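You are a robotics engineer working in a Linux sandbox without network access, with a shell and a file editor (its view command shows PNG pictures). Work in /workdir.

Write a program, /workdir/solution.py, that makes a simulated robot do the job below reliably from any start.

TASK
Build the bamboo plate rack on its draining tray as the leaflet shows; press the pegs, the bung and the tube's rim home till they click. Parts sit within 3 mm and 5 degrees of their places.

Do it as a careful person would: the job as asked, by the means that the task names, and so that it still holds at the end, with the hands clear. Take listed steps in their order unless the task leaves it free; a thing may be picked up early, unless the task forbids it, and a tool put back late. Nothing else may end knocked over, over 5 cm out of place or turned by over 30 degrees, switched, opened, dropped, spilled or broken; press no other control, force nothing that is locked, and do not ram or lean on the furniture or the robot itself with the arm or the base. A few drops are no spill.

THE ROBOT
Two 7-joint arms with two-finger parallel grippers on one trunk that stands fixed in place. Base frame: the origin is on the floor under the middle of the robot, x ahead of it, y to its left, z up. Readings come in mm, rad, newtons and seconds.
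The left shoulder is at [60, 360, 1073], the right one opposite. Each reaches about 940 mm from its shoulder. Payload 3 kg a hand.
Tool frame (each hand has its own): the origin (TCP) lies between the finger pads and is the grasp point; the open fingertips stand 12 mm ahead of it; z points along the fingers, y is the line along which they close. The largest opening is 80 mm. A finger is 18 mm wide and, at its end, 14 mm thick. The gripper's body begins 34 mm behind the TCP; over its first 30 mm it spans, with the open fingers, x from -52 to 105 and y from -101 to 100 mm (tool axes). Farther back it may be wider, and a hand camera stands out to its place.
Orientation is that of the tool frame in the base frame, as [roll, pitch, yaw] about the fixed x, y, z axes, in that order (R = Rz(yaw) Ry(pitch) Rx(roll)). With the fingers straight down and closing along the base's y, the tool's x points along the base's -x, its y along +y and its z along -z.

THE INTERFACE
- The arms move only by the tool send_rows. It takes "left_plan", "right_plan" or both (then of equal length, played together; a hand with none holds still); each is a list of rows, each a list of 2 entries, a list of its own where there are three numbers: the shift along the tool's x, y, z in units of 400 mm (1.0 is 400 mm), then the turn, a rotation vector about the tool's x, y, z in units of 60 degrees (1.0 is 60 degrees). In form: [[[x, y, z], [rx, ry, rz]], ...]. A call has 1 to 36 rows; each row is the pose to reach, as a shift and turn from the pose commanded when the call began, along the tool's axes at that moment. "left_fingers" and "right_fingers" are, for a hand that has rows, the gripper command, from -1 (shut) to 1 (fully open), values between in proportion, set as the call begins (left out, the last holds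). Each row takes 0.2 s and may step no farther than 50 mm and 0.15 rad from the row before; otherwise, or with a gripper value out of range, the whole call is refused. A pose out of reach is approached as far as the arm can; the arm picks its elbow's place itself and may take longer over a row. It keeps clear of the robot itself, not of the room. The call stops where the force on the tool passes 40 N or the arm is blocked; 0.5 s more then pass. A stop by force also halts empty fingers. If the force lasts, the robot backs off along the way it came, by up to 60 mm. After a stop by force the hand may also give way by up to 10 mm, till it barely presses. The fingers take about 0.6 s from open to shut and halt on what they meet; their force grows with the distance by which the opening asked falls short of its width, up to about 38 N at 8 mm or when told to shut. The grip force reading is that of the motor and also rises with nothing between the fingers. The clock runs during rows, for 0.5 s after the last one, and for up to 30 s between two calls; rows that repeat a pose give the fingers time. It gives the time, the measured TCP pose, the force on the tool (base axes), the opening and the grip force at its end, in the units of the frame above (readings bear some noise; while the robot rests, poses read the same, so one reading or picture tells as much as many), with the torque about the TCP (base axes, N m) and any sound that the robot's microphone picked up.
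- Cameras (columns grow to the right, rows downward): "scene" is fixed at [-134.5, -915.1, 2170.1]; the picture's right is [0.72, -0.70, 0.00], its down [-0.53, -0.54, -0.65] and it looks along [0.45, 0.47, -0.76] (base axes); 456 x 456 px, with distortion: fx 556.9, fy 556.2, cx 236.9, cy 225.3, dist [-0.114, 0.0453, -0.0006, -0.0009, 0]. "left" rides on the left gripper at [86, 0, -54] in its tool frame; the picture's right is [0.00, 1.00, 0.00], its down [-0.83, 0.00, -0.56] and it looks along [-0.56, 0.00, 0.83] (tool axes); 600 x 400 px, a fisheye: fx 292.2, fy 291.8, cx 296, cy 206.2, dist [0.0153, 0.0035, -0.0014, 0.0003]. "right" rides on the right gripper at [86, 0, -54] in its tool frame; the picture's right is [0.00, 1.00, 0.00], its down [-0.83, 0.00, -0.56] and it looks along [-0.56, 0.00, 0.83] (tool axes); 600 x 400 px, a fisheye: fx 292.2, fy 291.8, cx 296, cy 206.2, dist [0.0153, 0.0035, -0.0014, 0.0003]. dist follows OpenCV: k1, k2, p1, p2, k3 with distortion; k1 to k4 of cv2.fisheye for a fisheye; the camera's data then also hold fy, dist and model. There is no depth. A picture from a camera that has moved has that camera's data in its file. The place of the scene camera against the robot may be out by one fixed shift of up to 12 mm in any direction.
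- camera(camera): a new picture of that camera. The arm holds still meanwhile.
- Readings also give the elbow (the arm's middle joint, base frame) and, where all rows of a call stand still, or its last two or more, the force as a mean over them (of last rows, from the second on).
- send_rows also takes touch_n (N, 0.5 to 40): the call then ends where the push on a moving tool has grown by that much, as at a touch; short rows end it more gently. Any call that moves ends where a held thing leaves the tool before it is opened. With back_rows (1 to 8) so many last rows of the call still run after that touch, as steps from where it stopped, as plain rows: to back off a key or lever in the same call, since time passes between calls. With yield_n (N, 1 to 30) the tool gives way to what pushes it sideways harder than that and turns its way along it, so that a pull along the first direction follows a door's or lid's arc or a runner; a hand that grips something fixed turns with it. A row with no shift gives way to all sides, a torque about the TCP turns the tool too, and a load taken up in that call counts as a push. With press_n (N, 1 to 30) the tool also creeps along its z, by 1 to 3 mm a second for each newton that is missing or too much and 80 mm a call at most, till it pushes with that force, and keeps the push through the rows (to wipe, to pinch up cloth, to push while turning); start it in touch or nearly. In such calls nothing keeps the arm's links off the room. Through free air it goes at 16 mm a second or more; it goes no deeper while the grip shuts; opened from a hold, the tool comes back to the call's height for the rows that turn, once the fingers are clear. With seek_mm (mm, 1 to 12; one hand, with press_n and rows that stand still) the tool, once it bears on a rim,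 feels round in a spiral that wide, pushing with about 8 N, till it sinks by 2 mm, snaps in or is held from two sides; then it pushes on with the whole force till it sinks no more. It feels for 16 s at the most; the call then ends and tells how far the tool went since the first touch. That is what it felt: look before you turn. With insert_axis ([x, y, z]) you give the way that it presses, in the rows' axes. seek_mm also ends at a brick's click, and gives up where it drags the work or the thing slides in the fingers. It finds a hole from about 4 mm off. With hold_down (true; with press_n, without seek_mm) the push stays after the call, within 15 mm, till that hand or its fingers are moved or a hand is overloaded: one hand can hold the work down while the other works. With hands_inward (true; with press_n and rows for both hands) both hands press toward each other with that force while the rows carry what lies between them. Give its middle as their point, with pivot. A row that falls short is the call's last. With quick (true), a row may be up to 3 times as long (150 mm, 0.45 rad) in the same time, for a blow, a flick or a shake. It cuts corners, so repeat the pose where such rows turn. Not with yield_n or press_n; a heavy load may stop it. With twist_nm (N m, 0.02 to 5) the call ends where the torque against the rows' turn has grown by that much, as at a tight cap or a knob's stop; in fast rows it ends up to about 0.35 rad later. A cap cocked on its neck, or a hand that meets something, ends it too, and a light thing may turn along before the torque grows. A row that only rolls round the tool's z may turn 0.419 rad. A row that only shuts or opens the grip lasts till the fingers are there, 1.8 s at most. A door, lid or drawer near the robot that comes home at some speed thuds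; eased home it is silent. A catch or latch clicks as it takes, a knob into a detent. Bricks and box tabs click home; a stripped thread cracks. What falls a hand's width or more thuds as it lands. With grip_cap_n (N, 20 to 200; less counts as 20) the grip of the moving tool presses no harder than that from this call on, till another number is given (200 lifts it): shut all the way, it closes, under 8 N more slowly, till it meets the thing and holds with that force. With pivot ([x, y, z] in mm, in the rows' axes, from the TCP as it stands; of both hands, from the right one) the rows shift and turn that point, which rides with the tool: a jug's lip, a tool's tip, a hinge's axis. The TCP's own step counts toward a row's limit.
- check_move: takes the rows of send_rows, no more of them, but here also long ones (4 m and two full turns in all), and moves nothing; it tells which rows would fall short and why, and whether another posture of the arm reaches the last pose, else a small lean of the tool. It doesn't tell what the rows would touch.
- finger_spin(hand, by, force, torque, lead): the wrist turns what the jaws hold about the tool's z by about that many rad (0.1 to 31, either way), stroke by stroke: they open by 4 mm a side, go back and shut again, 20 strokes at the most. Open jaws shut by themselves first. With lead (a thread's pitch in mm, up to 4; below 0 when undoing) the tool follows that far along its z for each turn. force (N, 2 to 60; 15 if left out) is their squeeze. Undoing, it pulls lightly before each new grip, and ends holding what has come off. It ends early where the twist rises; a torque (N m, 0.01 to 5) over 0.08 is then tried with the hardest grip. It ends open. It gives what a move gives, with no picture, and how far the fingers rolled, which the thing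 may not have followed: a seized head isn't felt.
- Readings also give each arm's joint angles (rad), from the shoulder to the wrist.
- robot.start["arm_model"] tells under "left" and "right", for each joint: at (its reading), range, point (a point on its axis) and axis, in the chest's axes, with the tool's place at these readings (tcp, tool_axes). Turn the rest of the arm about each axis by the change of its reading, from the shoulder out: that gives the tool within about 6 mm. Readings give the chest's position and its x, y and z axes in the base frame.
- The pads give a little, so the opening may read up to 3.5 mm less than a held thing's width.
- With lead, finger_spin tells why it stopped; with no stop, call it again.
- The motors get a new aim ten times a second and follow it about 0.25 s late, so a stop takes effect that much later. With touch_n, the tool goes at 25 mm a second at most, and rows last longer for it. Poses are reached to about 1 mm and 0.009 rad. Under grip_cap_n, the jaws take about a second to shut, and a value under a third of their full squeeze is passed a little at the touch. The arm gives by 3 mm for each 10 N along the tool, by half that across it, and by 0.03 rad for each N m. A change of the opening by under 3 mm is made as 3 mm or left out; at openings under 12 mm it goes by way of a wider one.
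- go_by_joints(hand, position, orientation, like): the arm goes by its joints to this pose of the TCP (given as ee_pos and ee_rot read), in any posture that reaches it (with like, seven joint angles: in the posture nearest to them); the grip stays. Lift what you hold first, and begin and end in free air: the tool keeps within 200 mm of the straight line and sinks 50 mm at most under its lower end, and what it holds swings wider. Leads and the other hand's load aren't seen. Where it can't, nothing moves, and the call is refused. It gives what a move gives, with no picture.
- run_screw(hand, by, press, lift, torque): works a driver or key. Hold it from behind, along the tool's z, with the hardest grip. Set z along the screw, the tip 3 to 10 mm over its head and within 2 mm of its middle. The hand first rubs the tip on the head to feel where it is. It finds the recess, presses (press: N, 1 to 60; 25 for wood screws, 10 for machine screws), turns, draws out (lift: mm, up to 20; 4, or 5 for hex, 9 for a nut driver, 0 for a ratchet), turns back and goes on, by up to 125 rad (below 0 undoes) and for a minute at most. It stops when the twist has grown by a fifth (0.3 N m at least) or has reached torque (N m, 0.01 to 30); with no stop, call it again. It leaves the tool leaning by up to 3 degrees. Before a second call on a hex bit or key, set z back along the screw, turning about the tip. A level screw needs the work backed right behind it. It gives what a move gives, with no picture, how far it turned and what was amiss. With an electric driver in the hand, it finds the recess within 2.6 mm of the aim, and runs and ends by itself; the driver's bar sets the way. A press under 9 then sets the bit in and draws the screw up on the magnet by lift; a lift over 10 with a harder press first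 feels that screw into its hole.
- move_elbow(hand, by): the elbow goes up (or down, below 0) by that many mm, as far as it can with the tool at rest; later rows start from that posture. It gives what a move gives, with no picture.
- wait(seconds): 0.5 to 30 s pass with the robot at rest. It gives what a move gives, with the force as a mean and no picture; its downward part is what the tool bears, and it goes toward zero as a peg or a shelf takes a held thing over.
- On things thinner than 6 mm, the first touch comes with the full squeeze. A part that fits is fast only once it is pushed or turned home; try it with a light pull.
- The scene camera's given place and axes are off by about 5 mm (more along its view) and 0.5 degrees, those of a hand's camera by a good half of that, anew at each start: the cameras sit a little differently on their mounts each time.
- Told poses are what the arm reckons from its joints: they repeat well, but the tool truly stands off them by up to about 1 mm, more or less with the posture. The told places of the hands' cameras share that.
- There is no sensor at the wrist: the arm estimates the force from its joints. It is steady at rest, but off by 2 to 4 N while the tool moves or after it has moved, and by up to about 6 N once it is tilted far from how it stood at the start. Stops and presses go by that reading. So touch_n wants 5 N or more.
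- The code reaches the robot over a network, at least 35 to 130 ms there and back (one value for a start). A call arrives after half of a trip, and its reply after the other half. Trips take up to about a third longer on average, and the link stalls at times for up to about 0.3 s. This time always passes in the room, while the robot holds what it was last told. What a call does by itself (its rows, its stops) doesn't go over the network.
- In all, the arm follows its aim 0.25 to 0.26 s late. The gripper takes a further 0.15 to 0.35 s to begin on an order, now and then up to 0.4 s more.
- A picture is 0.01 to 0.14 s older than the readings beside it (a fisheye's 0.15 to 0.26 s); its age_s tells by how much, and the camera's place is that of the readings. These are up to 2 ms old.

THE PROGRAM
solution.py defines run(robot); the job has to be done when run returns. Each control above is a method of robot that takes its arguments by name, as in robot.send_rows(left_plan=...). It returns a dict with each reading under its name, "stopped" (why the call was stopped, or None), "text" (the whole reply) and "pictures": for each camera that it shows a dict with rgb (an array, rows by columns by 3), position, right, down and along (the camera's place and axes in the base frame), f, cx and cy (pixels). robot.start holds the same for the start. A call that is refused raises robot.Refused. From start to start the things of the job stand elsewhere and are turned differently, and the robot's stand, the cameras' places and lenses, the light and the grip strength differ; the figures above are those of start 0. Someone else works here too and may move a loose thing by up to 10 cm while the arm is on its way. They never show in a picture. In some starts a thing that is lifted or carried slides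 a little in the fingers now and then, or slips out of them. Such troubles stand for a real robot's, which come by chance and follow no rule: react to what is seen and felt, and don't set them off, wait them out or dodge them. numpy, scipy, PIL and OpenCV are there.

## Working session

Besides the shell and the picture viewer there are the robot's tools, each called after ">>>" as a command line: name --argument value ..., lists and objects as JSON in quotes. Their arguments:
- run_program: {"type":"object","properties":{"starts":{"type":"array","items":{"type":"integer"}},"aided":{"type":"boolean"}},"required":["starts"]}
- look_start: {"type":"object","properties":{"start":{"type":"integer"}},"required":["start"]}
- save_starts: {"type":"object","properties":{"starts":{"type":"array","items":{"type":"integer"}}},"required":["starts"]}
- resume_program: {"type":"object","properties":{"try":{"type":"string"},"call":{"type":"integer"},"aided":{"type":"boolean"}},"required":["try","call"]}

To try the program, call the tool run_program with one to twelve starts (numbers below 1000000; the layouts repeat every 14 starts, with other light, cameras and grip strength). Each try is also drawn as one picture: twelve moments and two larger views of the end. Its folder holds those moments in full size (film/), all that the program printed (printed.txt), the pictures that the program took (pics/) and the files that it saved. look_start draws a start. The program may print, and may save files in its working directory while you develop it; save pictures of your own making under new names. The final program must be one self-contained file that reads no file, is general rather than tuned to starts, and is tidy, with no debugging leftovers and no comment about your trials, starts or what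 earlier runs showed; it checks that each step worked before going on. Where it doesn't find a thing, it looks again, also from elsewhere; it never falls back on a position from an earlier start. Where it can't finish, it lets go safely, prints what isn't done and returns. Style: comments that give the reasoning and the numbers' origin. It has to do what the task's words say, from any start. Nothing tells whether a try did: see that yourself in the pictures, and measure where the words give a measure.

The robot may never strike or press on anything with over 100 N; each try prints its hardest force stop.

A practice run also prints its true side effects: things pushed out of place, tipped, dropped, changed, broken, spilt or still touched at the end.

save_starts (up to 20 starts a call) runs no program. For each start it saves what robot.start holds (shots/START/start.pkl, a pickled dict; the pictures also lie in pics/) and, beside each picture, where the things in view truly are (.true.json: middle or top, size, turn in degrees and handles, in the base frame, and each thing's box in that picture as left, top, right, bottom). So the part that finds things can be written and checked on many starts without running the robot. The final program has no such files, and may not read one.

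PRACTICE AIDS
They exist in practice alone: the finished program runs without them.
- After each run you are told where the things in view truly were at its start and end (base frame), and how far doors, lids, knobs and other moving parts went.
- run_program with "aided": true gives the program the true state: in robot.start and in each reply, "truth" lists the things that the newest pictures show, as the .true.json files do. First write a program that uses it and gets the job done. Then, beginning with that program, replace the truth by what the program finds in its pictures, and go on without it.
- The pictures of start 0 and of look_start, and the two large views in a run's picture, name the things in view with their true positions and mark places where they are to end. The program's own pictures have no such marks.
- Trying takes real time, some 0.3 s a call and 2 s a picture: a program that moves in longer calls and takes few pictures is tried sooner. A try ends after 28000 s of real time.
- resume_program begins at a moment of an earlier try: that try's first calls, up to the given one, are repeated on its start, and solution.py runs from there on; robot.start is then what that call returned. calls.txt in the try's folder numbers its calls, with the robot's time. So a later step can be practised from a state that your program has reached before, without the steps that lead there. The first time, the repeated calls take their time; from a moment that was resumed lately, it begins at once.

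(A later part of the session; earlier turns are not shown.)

View /workdir/tmp/a.png

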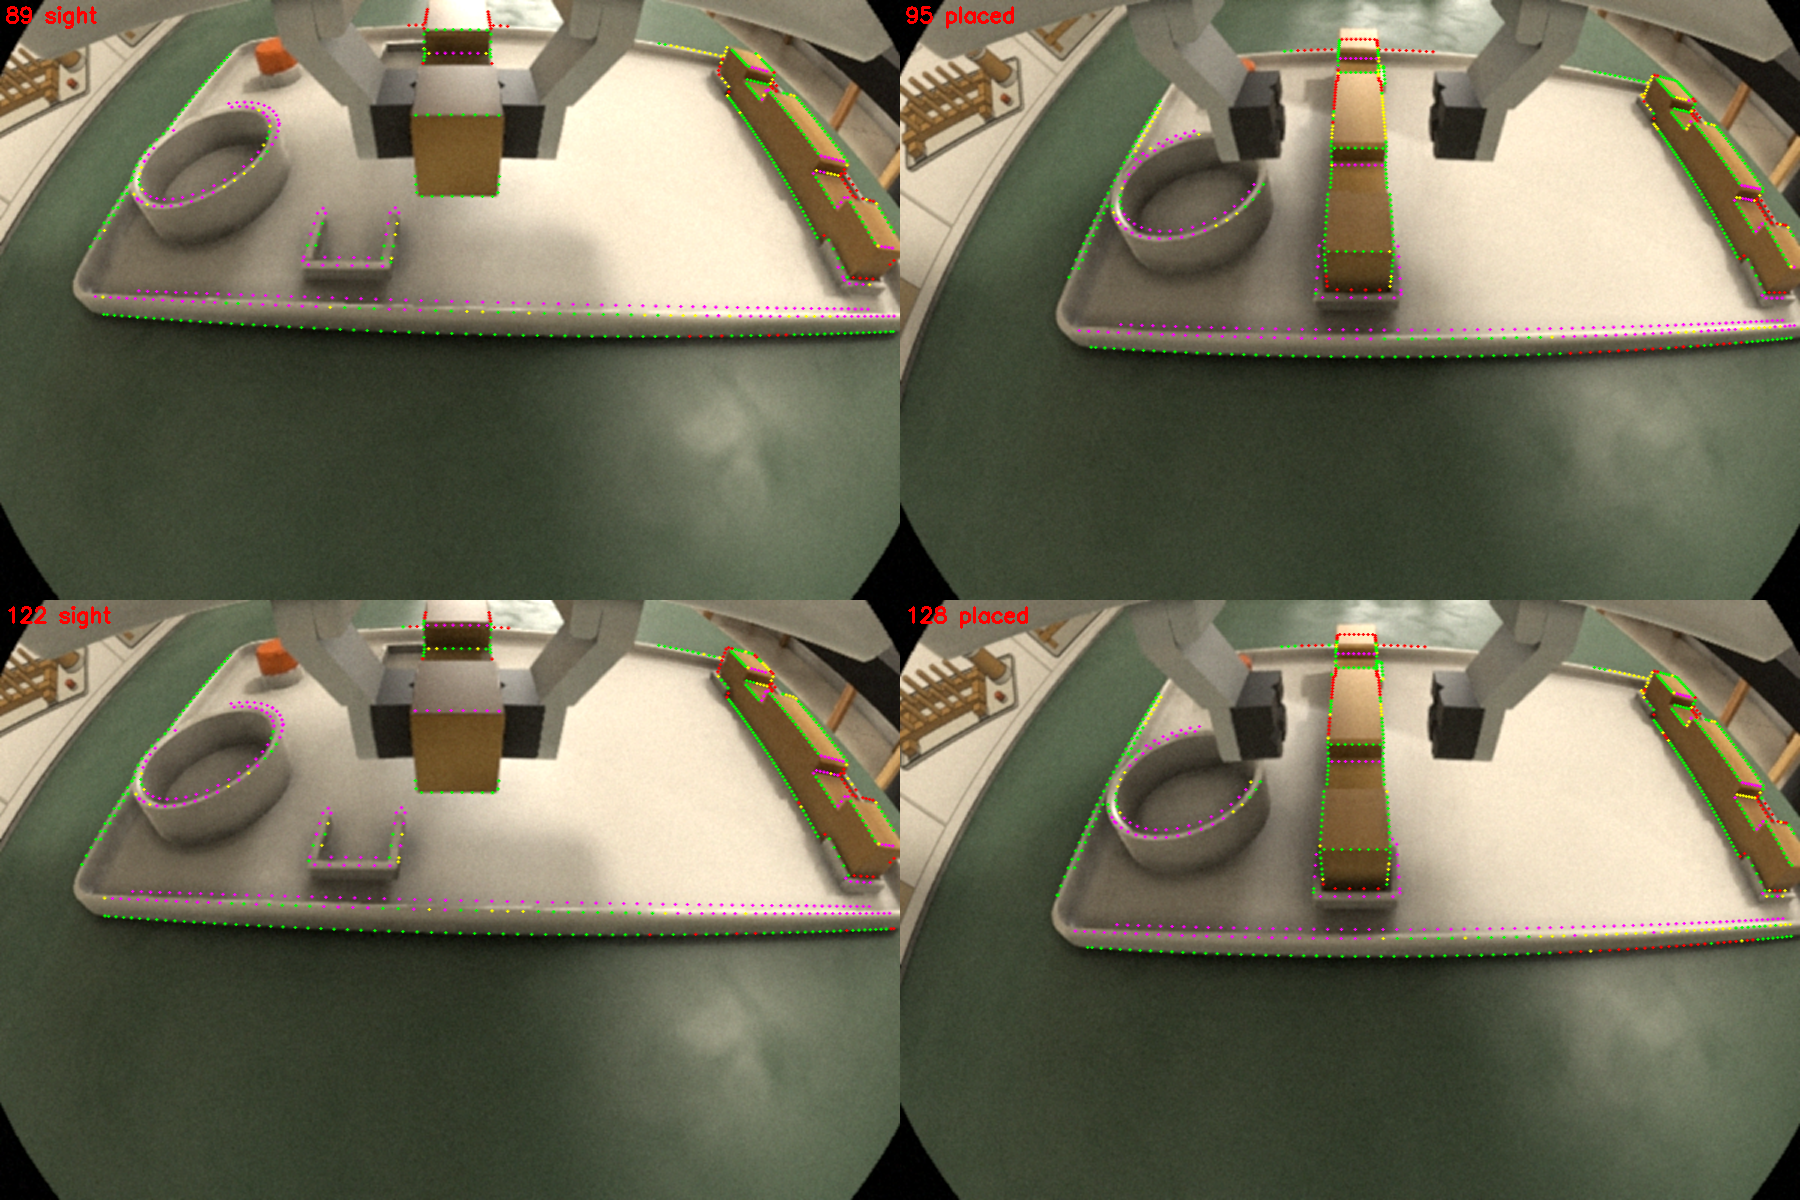

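```bash
cd /workdir && wc -l src/*.py && cat src/f_job.py
```

```text
   372 src/a_shapes.py
   306 src/b_vision.py
   172 src/c_search.py
   139 src/c_trace.py
   197 src/d_arm.py
   421 src/e_plan.py
   669 src/f_job.py
  2276 total


# ----------------------------------------------------------------------------
# The job.
# ----------------------------------------------------------------------------

COUNTS = {"tube": 1, "holder": 1, "rail": 2, "foot": 2, "bung": 1, "rim": 1, "sieve": 1}
PRESSED = ("bung", "peg", "rim")
HEADROOM = 18.0  # over all things on a way; a part may slide some 10 mm down in the fingers
MOST_MOVES, MOST_TROUBLES = 16, 6  # for one part; righting it alone may take four moves


def note(*words):
    pass


def miss_of(pose, goal):
    """Shift (mm) and turn (degrees) from a pose to its goal, in the goal's axes."""
    twist = to_twist(inverse(goal) @ pose)
    return twist[:3], np.degrees(twist[3:])


def strays_by(part, seat):
    """How far a part's edges lie from where they would in the seat, whichever way round it fits."""
    return np.abs(distance_to(seat, part.points) - distance_to(part, part.points)).max()


class Job:
    def __init__(self, robot):
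        self.link = Link(robot)
        self.arms = [Arm(self.link, side) for side in ("left", "right")]
        self.scene, self.table = [], None
        self.tray, self.tray_origin = None, None
        self.working = None  # the arm that is not parked
        self.load = None  # the part in its fingers
        self.load_gap, self.hold = None, None  # their gap, and the tool in the part's frame, as known without a picture
        self.felt_slide = False
        self.vouched_for = None  # a thing that was doubted, and then found where it was taken to be
        self.columns = {}  # of each peg in the holder
        self.clicked, self.fitted = set(), []

    def all_but(self, *things):
        return [thing for thing in self.scene if not set(things) & set(thing.lineage())]

    # -- moving about ---------------------------------------------------------

    def room_on(self, arm, way):
        """The least room that the hand and its load have at each of these poses."""
        points, way, things = hand_points(round(arm.gap)), np.array(way), self.all_but(self.load)
        if self.load:
            points = np.vstack([points, apply(self.load.local, self.load.shape.points[::4])])
        world = apply_all(way, points)
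        return np.min([clearance(world, 0, things), clearance(arm.posture(way)[3], WRIST_RADIUS, things),
                       world[..., 2].min(axis=1) - TABLE_Z], axis=0)

    def cleared(self, arm, way):
        """The poses, kept within reach and raised where they would pass too near to anything."""
        for _ in range(30):
            way = [arm.within_reach(tool) for tool in way]
            lack = HEADROOM - self.room_on(arm, way)
            if lack.max() <= 0:
                break
            lifts = ndimage.maximum_filter1d(np.where(lack > 0, lack + 5, 0), 3)
            way = [raised(tool, lift) for tool, lift in zip(way, lifts)]
        return way

    def carrying_way(self, arm, start, goal):
        """A load goes low, round tall things rather than over them, and well inside the table's edge."""
        low, ways = min(start[2, 3], goal[2, 3]), []
        aside = unit(np.cross(UP, (goal - start)[:3, 3]))
        for bulge in (0, -70, 70, -140, 140, -220, 220):
            way = [start] + arm.line(start, goal, step=20 / (1 + abs(bulge) / 250))
            way = [raised(shifted(tool, bulge * np.sin(angle) * aside), (low - tool[2, 3]) * (0 < angle < np.pi))
                   for tool, angle in zip(way, np.linspace(0, np.pi, len(way)))]
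            way = np.array(self.cleared(arm, way))
            way[:, 2, 3] = ndimage.grey_closing(way[:, 2, 3], 7, mode="nearest")  # no short dips
            middles = (way @ self.load.local @ pose_of(self.load.shape.middle))[:, :3, 3]
            risks = 50 + way[:, 2, 3] - low + 5 * np.maximum(70 - inside(self.table, middles), 0)
            ways.append((np.linalg.norm(np.diff(middles[:, :2], axis=0), axis=1) @ risks[1:], list(way)))
            if risks.max() < 90 and not bulge:
                break
        return min(ways, key=lambda entry: entry[0])[1]

    def engage(self, arm):
        """One hand works at a time."""
        if self.working not in (None, arm):
            self.park(self.working)
        self.working = arm

    def travel(self, arm, goal, opening=None):
        """Up, across and down."""
        self.engage(arm)
        start = arm.aim
        if self.load:
            # The first stretch is slow and straight up, out of whatever the part stands in.
            lifted = raised(start, np.clip(HEADROOM - self.room_on(arm, [start])[0], 0, HEADROOM))
            way = arm.line(start, lifted, 6) + arm.through([lifted] + self.carrying_way(arm, lifted, goal) + [goal], 24)
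        else:
            stops = [start, goal]
            # Turning a tilted hand sweeps the wrist past its straight posture, where the joints run to their ends.
            if abs(arm.angles(goal)[0] - arm.angles(start)[0]) > 45:
                stops[1:1] = [tool_pose(tool[:3, 3], arm.angles(tool)[0]) for tool in stops]
            way = [start] + arm.through(stops, 40)
            if np.linalg.norm((goal - start)[:2, 3]) > 60:  # over everything, wherever it may have been moved to
                way = [raised(tool, max(TABLE_Z + 150 - tool[2, 3], 0)) for tool in way]
            way = self.cleared(arm, way)
            way = arm.line(start, way[0], 25) + arm.through(way, 45) + arm.line(way[-1], goal, 25)
        self.go(arm, way, opening=opening, settle=2)

    def feel(self, arm, way, **options):
        """A move that may end early, at a touch; tells why it did."""
        stopped = arm.follow(way, **options)
        if self.load and arm.gap < self.load_gap - 5:
            part, self.load = self.load, None
            part.attach(None)
            part.pose = rested(part.kind, part.pose)
            note("SLIPPED", part.kind, part.middle)
            raise Trouble(f"the {part.kind} slipped out of the fingers")
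        return stopped

    def go(self, arm, way, **options):
        """A move that has to arrive."""
        stopped = self.feel(arm, way, **options)
        shift, turn = miss_of(arm.tool, way[-1])
        if stopped:
            raise Trouble(stopped)
        if np.linalg.norm(shift) > 6 or np.linalg.norm(turn) > 3:
            arm.fell_short = True
            raise Trouble("the arm fell short of its way")

    def rise(self, arm, by, step=23):
        self.feel(arm, arm.line(arm.aim, raised(arm.aim, by), step), settle=2)

    def park(self, arm):
        """High over the table's end: clear of the other arm, and far enough out not to fold over the shoulder."""
        spot = tool_pose((660, arm.sign * 500, 990), 0)
        if arm.twisted:  # it may be unable to turn the hand, so it goes there as it is
            self.engage(arm)
            self.rise(arm, (spot - arm.aim)[2, 3])
            self.feel(arm, arm.line(arm.aim, shifted(arm.aim, (spot - arm.aim)[:3, 3])))
            arm.untwist(spot)
        else:
            self.travel(arm, spot)
        self.working = None

    # -- looking --------------------------------------------------------------

    def overview(self, shift, close_up):
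        """Pictures of the whole table from above and, with close_up, of its middle from three sides."""
        views = [(720, 470, 1010, -180, 34), (720, 260, 1010, -180, 34), (690, 50, 1010, -180, 34)]
        views += [(720, 40, 880, yaw, 0) for yaw in (-180, -90, 0)] * close_up
        pictures = []
        for arm, (x, y, z, yaw, tilt) in itertools.product(self.arms, views):
            view = tool_pose((x + shift[0], arm.sign * (y + shift[1]), z), arm.sign * yaw, tilt)
            self.travel(arm, self.cleared(arm, [view])[0], FULL_OPENING)
            pictures.append(arm.picture())
        return pictures

    def survey(self):
        """Find everything and calibrate the cameras; if something is missing, look again from elsewhere."""
        for arm in self.arms:
            self.park(arm)
        for shift in ((0, 0), (-70, 70), (30, -50)):
            missing = self.take_stock(self.overview(shift, close_up=True))
            if not missing:
                return
            self.scene = []
        raise Trouble(f"the {missing} is nowhere to be seen")

    def take_stock(self, pictures):
        """Build the scene from the pictures; returns the kind of the first thing that they don't show."""
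        self.tray = Thing("tray", np.eye(4))
        self.scene = [self.tray]
        if not search(pictures, self.tray, self.scene, candidates=2):
            return "tray"
        self.calibrate(pictures, (10, 6, 4, 3))
        self.table = find_table(pictures)
        self.scene += filter(None, [find_leaflet(pictures)])
        for kind, count in COUNTS.items():
            for _ in range(count):
                thing = Thing(kind, np.eye(4))
                self.scene.append(thing)
                for index, at in enumerate(HOLDER_HOLES if kind == "holder" else []):
                    self.scene.append(Thing("peg", pose_of((*at, PEG_IN_HOLDER)), parent=thing))
                    self.columns[self.scene[-1]] = index // 2
                if not search(pictures, thing, self.scene, self.table):
                    return kind
        self.calibrate(pictures, (4, 3, 2.5))
        self.tray_origin = self.tray.middle
        note("surveyed", "all", pictures[-1])
        return None

    def calibrate(self, pictures, reaches):
        things = [lying_flat(thing) for thing in self.scene if thing.parent is None and thing.kind != "leaflet"]
        mounts = [Unknown(arm.mount, (3, 3, 5), 0.4, np.eye(4)) for arm in self.arms]
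        fit(pictures, things + mounts + [swaying(picture) for picture in pictures], self.scene, reaches)

    def refit(self, pictures, thing):
        """Fit a thing at rest, with all that sits in it, to near pictures; tells whether it is there.

        It is first taken to be where it was: a wide search can lock on to shading in a poorly seen direction.
        """
        before = thing.pose
        guesses = [Guess(before, lambda: [lying_flat(thing, 1.5, 0.7)], (9, 5, 3), 0),
                   Guess(before, lambda: [lying_flat(thing, 10, 10)], (24, 12, 6, 3), 0.1)]
        # A thing that lies against another shows poorly, so less will do once a look from all sides has vouched for it.
        least = 0.25 if thing is self.vouched_for else 0.5
        there = best_fit(pictures, thing, self.scene, guesses, enough=0.8, within=2.0) >= least
        if not there:
            thing.pose = before
        note("refit", thing.kind, there, miss_of(thing.pose, before), pictures[-1])
        return there

    def still_there(self, arm, thing):
        """A near look before a grasp, at the thing and at those that the hand might run into."""
        picture, expected, base = arm.picture(), thing.middle, thing.lineage()[-1]
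        if not self.refit([picture], base) or np.linalg.norm(thing.middle - expected) > 6:
            raise Trouble(f"the {base.kind} is not where it was", base)
        for other in self.all_but(base, self.tray, self.vouched_for):
            if other.kind in BARS + ("tube", "holder") and is_gone(picture, other, self.scene):
                raise Trouble(f"the {other.kind} is not where it was", other)

    def look_round(self, centre):
        """Four pictures of a place, with the camera looking straight down from 260 mm and from four sides."""
        arm = self.working if abs(centre[1]) < 150 else self.arms[int(centre[1] < 0)]
        pictures = []
        for dx, dy in ((10, 0), (-70, 120), (-160, 0), (-70, -120)):
            spot = (centre[0] + dx, centre[1] + dy, TABLE_Z + 170)
            view = tool_pose(spot, arm.heading(spot) + 180, 34)  # tilted in the arm's plane, or the arm would twist
            self.travel(arm, self.cleared(arm, [view])[0], FULL_OPENING)
            pictures.append(arm.picture())
            note("round", "view", pictures[-1])
        return pictures

    def find_in(self, pictures, thing, centre):
        if thing.kind not in GRIPS:
            return search(pictures, thing, self.scene, self.table)
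        place = Thing(thing.kind, thing.pose, parent=thing.parent)
        if not locate(pictures, thing, self.scene, self.table, centre):
            return False
        if thing.parent and strays_by(thing, place) < 2.5:
            thing.pose = place.pose
        else:
            thing.attach(None)
        return True

    def find_again(self, thing):
        """Find a thing anew, and whatever near it may have been knocked; failing that, search the whole table."""
        centre = expected = thing.middle
        for last_try in (False, True):
            pictures = self.look_round(centre)
            near = [other for other in self.all_but(thing) if other.parent is None and other.kind != "leaflet"
                    and distance_to(other, centre) < 80]
            lost = [other for other in near if not self.refit(pictures, other)] + [thing]
            # The largest first, or a foot might be taken for a part of a rail. Till then the rest explain nothing.
            lost.sort(key=lambda other: -other.shape.radius)
            scene, found = self.scene, set()
            for index, other in enumerate(lost):
                self.scene = [entry for entry in scene if not set(lost[index + 1:]) & set(entry.lineage())]
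                if self.find_in(pictures, other, centre):
                    found.add(other)
            self.scene = scene
            note("found", thing.kind, [(other.kind, other in found) for other in lost], thing.middle, thing.pose[2, :3], pictures[-1])
            if thing in found:
                self.vouched_for = thing if np.linalg.norm(thing.middle - expected) < 4 else None
                return
            if last_try:
                raise Trouble(f"the {thing.kind} is nowhere to be seen")
            pictures = self.overview((0, 0), close_up=False)
            if thing.kind in GRIPS:
                _, pose = Trace(pictures, thing.kind, self.all_but(thing), self.table, AREA).take_best()
                centre = apply(pose, thing.shape.middle)
            elif search(pictures, thing, self.scene, self.table):
                centre = thing.middle

    def refit_load(self, picture):
        """Fit the held part, which may have slid down in the fingers and swung about the pads as it did."""
        part, tool = self.load, picture.tool
        # Small parts show too little of that: a guess would fit by chance. A peg's slide is felt instead.
        large = part.kind in BARS + ("tube", "rim")
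        slides = (0, 5, 10, 15) if large else (0,)
        swings = (0, -6, 6, -12, 12) if large or (part.kind == "peg" and self.felt_slide) else (0,)
        play = 2.0 if part.kind in BARS or self.felt_slide else 1.0
        guesses = [Guess(raised(tool @ pose_of(pitch=swing) @ inverse(self.hold), -slide),
< truncated lines 294-394 >
...lies to it."""
        arm, part, seat = plan.arm, self.load, plan.goal
        self.travel(arm, self.viewpoint(plan))
        picture = arm.picture()
        if not self.refit([picture], self.tray):
            raise Trouble("the tray is not where it was", self.tray)
        self.refit_load(picture)
        self.sight(picture, seat)
        # The height in the fingers is known better from the grasp than from a picture, unless the part has slid.
        slide = (arm.tool @ inverse(self.hold) @ pose_of(part.shape.middle))[2, 3] - part.middle[2]
        if abs(slide) < 3:
            part.pose = raised(part.pose, slide)
        entry = GRIPS[part.kind].entry
        self.go(arm, arm.line(arm.aim, self.tool_for(plan, entry + 24), step=12))
        if part.kind not in BARS:  # these fit more tightly
            self.feel(arm, arm.line(arm.aim, self.tool_for(plan, entry + 8), step=4), settle=2, touch_n=10)
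            self.sight(arm.picture(), seat)

    def tap(self, plan, offset):
        """Lower the load till it touches, this far off the seat's middle; returns its height."""
        arm, entry = plan.arm, GRIPS[self.load.kind].entry
        above = shifted(self.tool_for(plan, entry + 3), offset)
        clear = raised(arm.aim, max(above[2, 3] - arm.aim[2, 3], 0))
        if not self.feel(arm, arm.line(arm.aim, clear, 4) + arm.line(clear, above, 4), settle=1, touch_n=12):
            arm.aim = arm.tool  # what the joints' friction has left undone is added to the next rows
            self.feel(arm, arm.line(above, raised(above, -entry - 7), step=1.1), touch_n=7)
        note("tap", self.load.kind, self.height_over(plan), offset[:2], (self.load.pose - release_pose(plan.goal) @ plan.put)[:2, 3])
        return self.height_over(plan)

    def has_slid(self, above):
        """Take in that the load touched this much higher than it should have; tells whether that calls for a new look."""
        surprise = abs(above) > 1.8
        self.felt_slide |= surprise
        above = max(above, -2)  # nothing slides up, so it must have missed what it was to touch
        self.load.pose, self.hold = raised(self.load.pose, -above), raised(self.hold, above)
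        return surprise

    def probe(self, plan, taps):
        """Lower the load into its seat. Where it lands on the edge, lift it and try a little aside.

        Tapping drags nothing along and can't lever the part round in the pads, as feeling along the edge could.
        """
        arm, kind, grip = plan.arm, self.load.kind, GRIPS[self.load.kind]
        # A first tap on the rail's top, beside the hole, tells how far down a peg reaches.
        if kind == "peg" and self.has_slid(self.tap(plan, 6 * plan.goal.parent.pose[:3, 1]) - grip.entry - 0.4):
            return False
        for count in range(taps):
            # A sunflower spiral, as close as the seats are wide: they take a part that is up to 0.8 mm off.
            height = self.tap(plan, pose_of(yaw=137.5 * count)[:3, 0] * np.sqrt(count) * 0.75)
            if height > grip.entry + 2.5:
                return not self.has_slid(height - grip.entry)
            if kind == "peg" and grip.within < height < grip.entry - 0.4:  # caught in the hole's mouth
                self.feel(arm, [arm.aim], settle=3, seek_mm=2, press_n=8, insert_axis=list(-arm.tool[2, :3]))
                note("sought", kind, self.height_over(plan))
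            if -4 < self.height_over(plan) < grip.within:
                return True
        return False

    def insert(self, plan):
        with plan.arm.trying(self.tool_for(plan, 0)):
            for taps in (6, 10, 16):
                self.take_aim(plan)
                if self.probe(plan, taps):
                    return
                self.rise(plan.arm, GRIPS[self.load.kind].entry + 10 - self.height_over(plan), step=6)
            raise Trouble(f"the {self.load.kind} does not go in")

    def press(self, arm, part, home, forces):
        """Press a part down, no harder than it takes; tells whether it is home, as it is with the tool at that pose."""
        for force in forces:
            # The arm gives by 0.3 mm a newton, and the stop comes a quarter of a second late.
            depth = max((arm.tool - home)[2, 3], 0) + 0.6 * force + 3
            self.feel(arm, arm.line(arm.aim, raised(arm.aim, -depth), step=1.2), touch_n=force)
            height = (arm.tool - home)[2, 3]
            note("pressed", part.kind, force, height, self.link.clicks)
            if self.link.clicks and part.kind in PRESSED:
                self.clicked.add(part)
                return True
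            # Only bung and rim are sure to click: a peg stays silent in a hole that is not its own.
            if part.kind not in ("bung", "rim") and -4 < height < 2.5:
                return True
        return False

    def push(self, part, seat, forces, offsets=(0,)):
        """Press on the top of a part that lies in its seat, with the fingertips; tells whether it is home."""
        opening = 46.0 * (part.kind == "rim")  # which is pressed on its ring
        arm, home = plan_push(self.arms, seat, offsets, opening, self.all_but(part))
        if not arm:
            raise Trouble(f"there is no room to press the {part.kind} down")
        self.travel(arm, raised(home, 25), opening)
        is_home = self.press(arm, part, home, forces)
        self.rise(arm, LOOK_HEIGHT)
        return is_home

    def feels_seated(self, part, seat):
        """Touch both ends of a bar: one that has stayed on a bracket, or out of its notch, stands 5 mm high or more."""
        tops = {"foot": (62, 15), "rail": (90, 54, 18)}.get(part.kind)  # clear of notches and holes
        return not tops or all(self.push(part, seat, (8,), sign * np.array(tops)) for sign in (-1, 1))

    def drag(self, part):
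        """Draw a part that no hand can take into the open, with the shut fingers pressing on it."""
        arm, tool, shift = plan_drag(self.arms, part, self.all_but(part), self.table)
        note("drag", part.kind, arm and (arm.side, arm.angles(tool), tool[:3, 3], shift))
        if not arm:
            raise Trouble(f"no hand can take the {part.kind}")
        self.travel(arm, raised(tool, 25), 0)
        self.feel(arm, arm.line(arm.aim, raised(tool, -10), step=1.2), touch_n=6)
        pressed = raised(arm.aim, -2.5)  # the arm gives, which makes some 10 N
        self.feel(arm, arm.through([arm.aim, pressed, shifted(pressed, shift)], 4), touch_n=30)
        part.pose = shifted(part.pose, (arm.tool - pressed)[:3, 3] * [1, 1, 0])

    def pull_tray(self):
        """Slide the tray nearer by its wall, if it stands too far off."""
        arm, hold, shift = plan_pull(self.arms, self.tray, self.tray_origin, self.scene, self.table)
        if not arm:
            return
        note("pull", arm.side, shift, hold[:3, 3])
        self.travel(arm, raised(self.tray.pose @ hold, LOOK_HEIGHT), WALL_OPENING)
        self.still_there(arm, self.tray)
        self.grasp(arm, self.tray.pose @ hold, WALL_WIDTH)
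        self.feel(arm, arm.line(arm.aim, shifted(arm.aim, shift), step=4), touch_n=15)
        self.tray.pose = shifted(self.tray.pose, (arm.tool - self.tray.pose @ hold)[:3, 3] * [1, 1, 0])
        arm.set_fingers(WALL_OPENING)
        self.rise(arm, LOOK_HEIGHT)
        self.still_there(arm, self.tray)

    def empty_hand(self):
        """Set aside what the hand holds, and lift the hand clear."""
        arm = self.load.parent if self.load else self.working
        if arm and arm.twisted:
            self.park(arm)
        elif arm and not self.load:
            self.rise(arm, LOOK_HEIGHT)
        if self.load:
            plan = plan_aside(self.arms, self.load, self.all_but(self.load), self.table)
            if not plan.arm:
                raise Trouble(f"there is no room to put the {self.load.kind} down")
            self.set_down(plan)

    # -- the leaflet's steps --------------------------------------------------

    def put_in(self, plan):
        """Put the load into its seat, press it home where it has to click, and make sure of that."""
        arm, part = plan.arm, self.load
        self.link.clicks = 0
        self.insert(plan)
        # Pegs click at 15 N, bung and rim mostly at 24. Harder than that a part would slide up in the fingers.
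        is_home = part.kind in PRESSED and self.press(arm, part, self.tool_for(plan, 0), (15, 24))
        self.let_go(plan)
        if part.kind == "sieve":  # it can hardly be seen in the socket
            is_home = self.push(part, part, (10,))
        elif part.kind in PRESSED:
            is_home = is_home or self.push(part, part, (24, 36))
        else:
            is_home = self.looks_seated(arm, part) and self.feels_seated(part, part)
        if not is_home:
            raise Trouble(f"the {part.kind} does not sit right")

    def sort_out(self, doubtful, seat):
        """Empty the hand and find out where a thing is; tells whether it turns out to be in the seat."""
        self.empty_hand()
        if doubtful.kind == seat.kind == "sieve" and strays_by(doubtful, seat) < 40 and self.push(doubtful, seat, (10,)):
            doubtful.pose = seat.pose
        else:
            self.find_again(doubtful)
        if doubtful.kind != seat.kind or seat.kind in PRESSED:
            return False
        seated = strays_by(doubtful, seat) < 2.5 and self.feels_seated(doubtful, seat)
        doubtful.attach(seat.parent if seated else None)
        return seated

    def install(self, seat, parts):
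        """Bring one of the parts to the seat, and return it. After any trouble: empty the hand, look, start afresh."""
        troubles, part, doubtful = 0, None, None
        for arm in self.arms:
            arm.failures = []
        for _ in range(MOST_MOVES):
            try:
                if doubtful and self.sort_out(doubtful, seat):
                    return doubtful
                doubtful = None
                if seat.kind in BARS + ("bung",):  # once pegs stand, no hand gets at the tray's wall
                    self.pull_tray()
                plans = {part: plan_step(self.arms, part, seat, self.scene, self.table) for part in parts}
                part = min(plans, key=lambda part: plans[part].cost)
                plan, parts = plans[part], [part]
                if not plan.arm:
                    doubtful = part
                    self.drag(part)
                    continue
                note("plan", part.kind, plan.arm.side, plan.cost, plan.arm.angles(part.pose @ plan.pick @ plan.hold),
                     plan.arm.angles(plan.goal.pose @ plan.put @ plan.hold), plan.hold[:3, 3], plan.goal.middle, plan.goal.pose[2, :3], plan.goal.parent is not None)
                was_upright = not turns_to_go(part.kind, part.pose)
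                self.take(part, plan)
                if plan.goal.parent:
                    self.put_in(plan)
                    return part
                self.set_down(plan)
                doubtful = None if was_upright else part  # one that was turned may have rolled or tipped
            except Trouble as trouble:
                note("TROUBLE", trouble)
                troubles += 1
                if troubles > MOST_TROUBLES:
                    raise
                doubtful = trouble.thing or doubtful or part or self.tray
        raise Trouble(f"the {seat.kind} can't be brought to its place")

    def loose(self, kind):
        return [thing for thing in self.all_but(self.tray) if thing.kind == kind]

    def mount(self, kind, base, yaw=0.0):
        """Fill all seats of this kind on the base; returns the parts."""
        parts = []
        for local in SEATS[kind]:
            parts.append(self.install(Thing(kind, base.pose @ local @ pose_of(yaw=yaw), parent=base), self.loose(kind)))
            self.fitted.append(kind)
        return parts

    def fill(self, rail):
        """Press five pegs home. A peg clicks in one hole only and slides through freely in the others.

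        The holder keeps them in the order of the holes, but neither it nor the rail shows from which end.
        So a peg that stays silent is moved on, and each click or silence tells more about the order.
        """
        seats = [Thing("peg", rail.pose @ local, parent=rail) for local in SEATS["peg"]]
        orders, silent, stray = [seats, seats[::-1]], set(), None
        free = sorted(seats, key=lambda seat: -np.linalg.norm(seat.middle - self.arms[1].shoulder))
        while free:
            pairs = [(seat, peg) for seat in free for peg in ([stray] if stray else self.loose("peg"))
                     if (seat, peg) not in silent]
            pairs = [(seat, peg) for seat, peg in pairs
                     if any(order[self.columns[peg]] is seat for order in orders)] or pairs
            if not pairs:
                raise Trouble("a peg clicks in none of the free holes")
            seat = pairs[0][0]
            peg = self.install(seat, [peg for other, peg in pairs if other is seat])
            clicked = peg in self.clicked
            note("PEG", self.columns[peg], seats.index(seat), clicked)
            orders = [order for order in orders if (order[self.columns[peg]] is seat) == clicked]
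            stray = None if clicked else peg
            if clicked:
                free.remove(seat)
                self.fitted.append("peg")
            else:
                silent.add((seat, peg))

    def build(self):
        """The leaflet's steps, in their order."""
        self.mount("bung", self.tray)
        self.mount("foot", self.tray)
        for rail in self.mount("rail", self.tray):
            self.fill(rail)
        self.mount("sieve", self.tray)
        tube, = self.mount("tube", self.tray)
        self.mount("rim", tube, yaw_of(self.tray.pose) - yaw_of(tube.pose))  # with its bar along the tray

    def withdraw(self):
        """Leave both hands empty and clear of the work."""
        for _ in range(3):
            with contextlib.suppress(Trouble):
                self.empty_hand()
                break
        if self.load:  # with no place to put it, it is lowered on to whatever lies under it
            arm, self.load = self.load.parent, None
            arm.follow(arm.line(arm.aim, raised(arm.aim, TABLE_Z - arm.aim[2, 3]), step=2), touch_n=6)
            arm.set_fingers(min(arm.gap + 10, FULL_OPENING))
            self.rise(arm, LOOK_HEIGHT)
        if self.working:
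            self.park(self.working)


def run(robot):
    job = Job(robot)
    try:
        job.survey()
        job.build()
    except Trouble as trouble:
        missing = Counter(COUNTS, peg=len(HOLDER_HOLES)) - Counter(job.fitted + ["holder"])
        print(f"Not finished: {trouble}. Still to be fitted:", ", ".join(f"{kind} x {missing[kind]}" for kind in missing))
    else:
        print("The rack is built.")
    try:
        job.withdraw()
    except Trouble as trouble:
        print("The hands could not be moved clear:", trouble)
```

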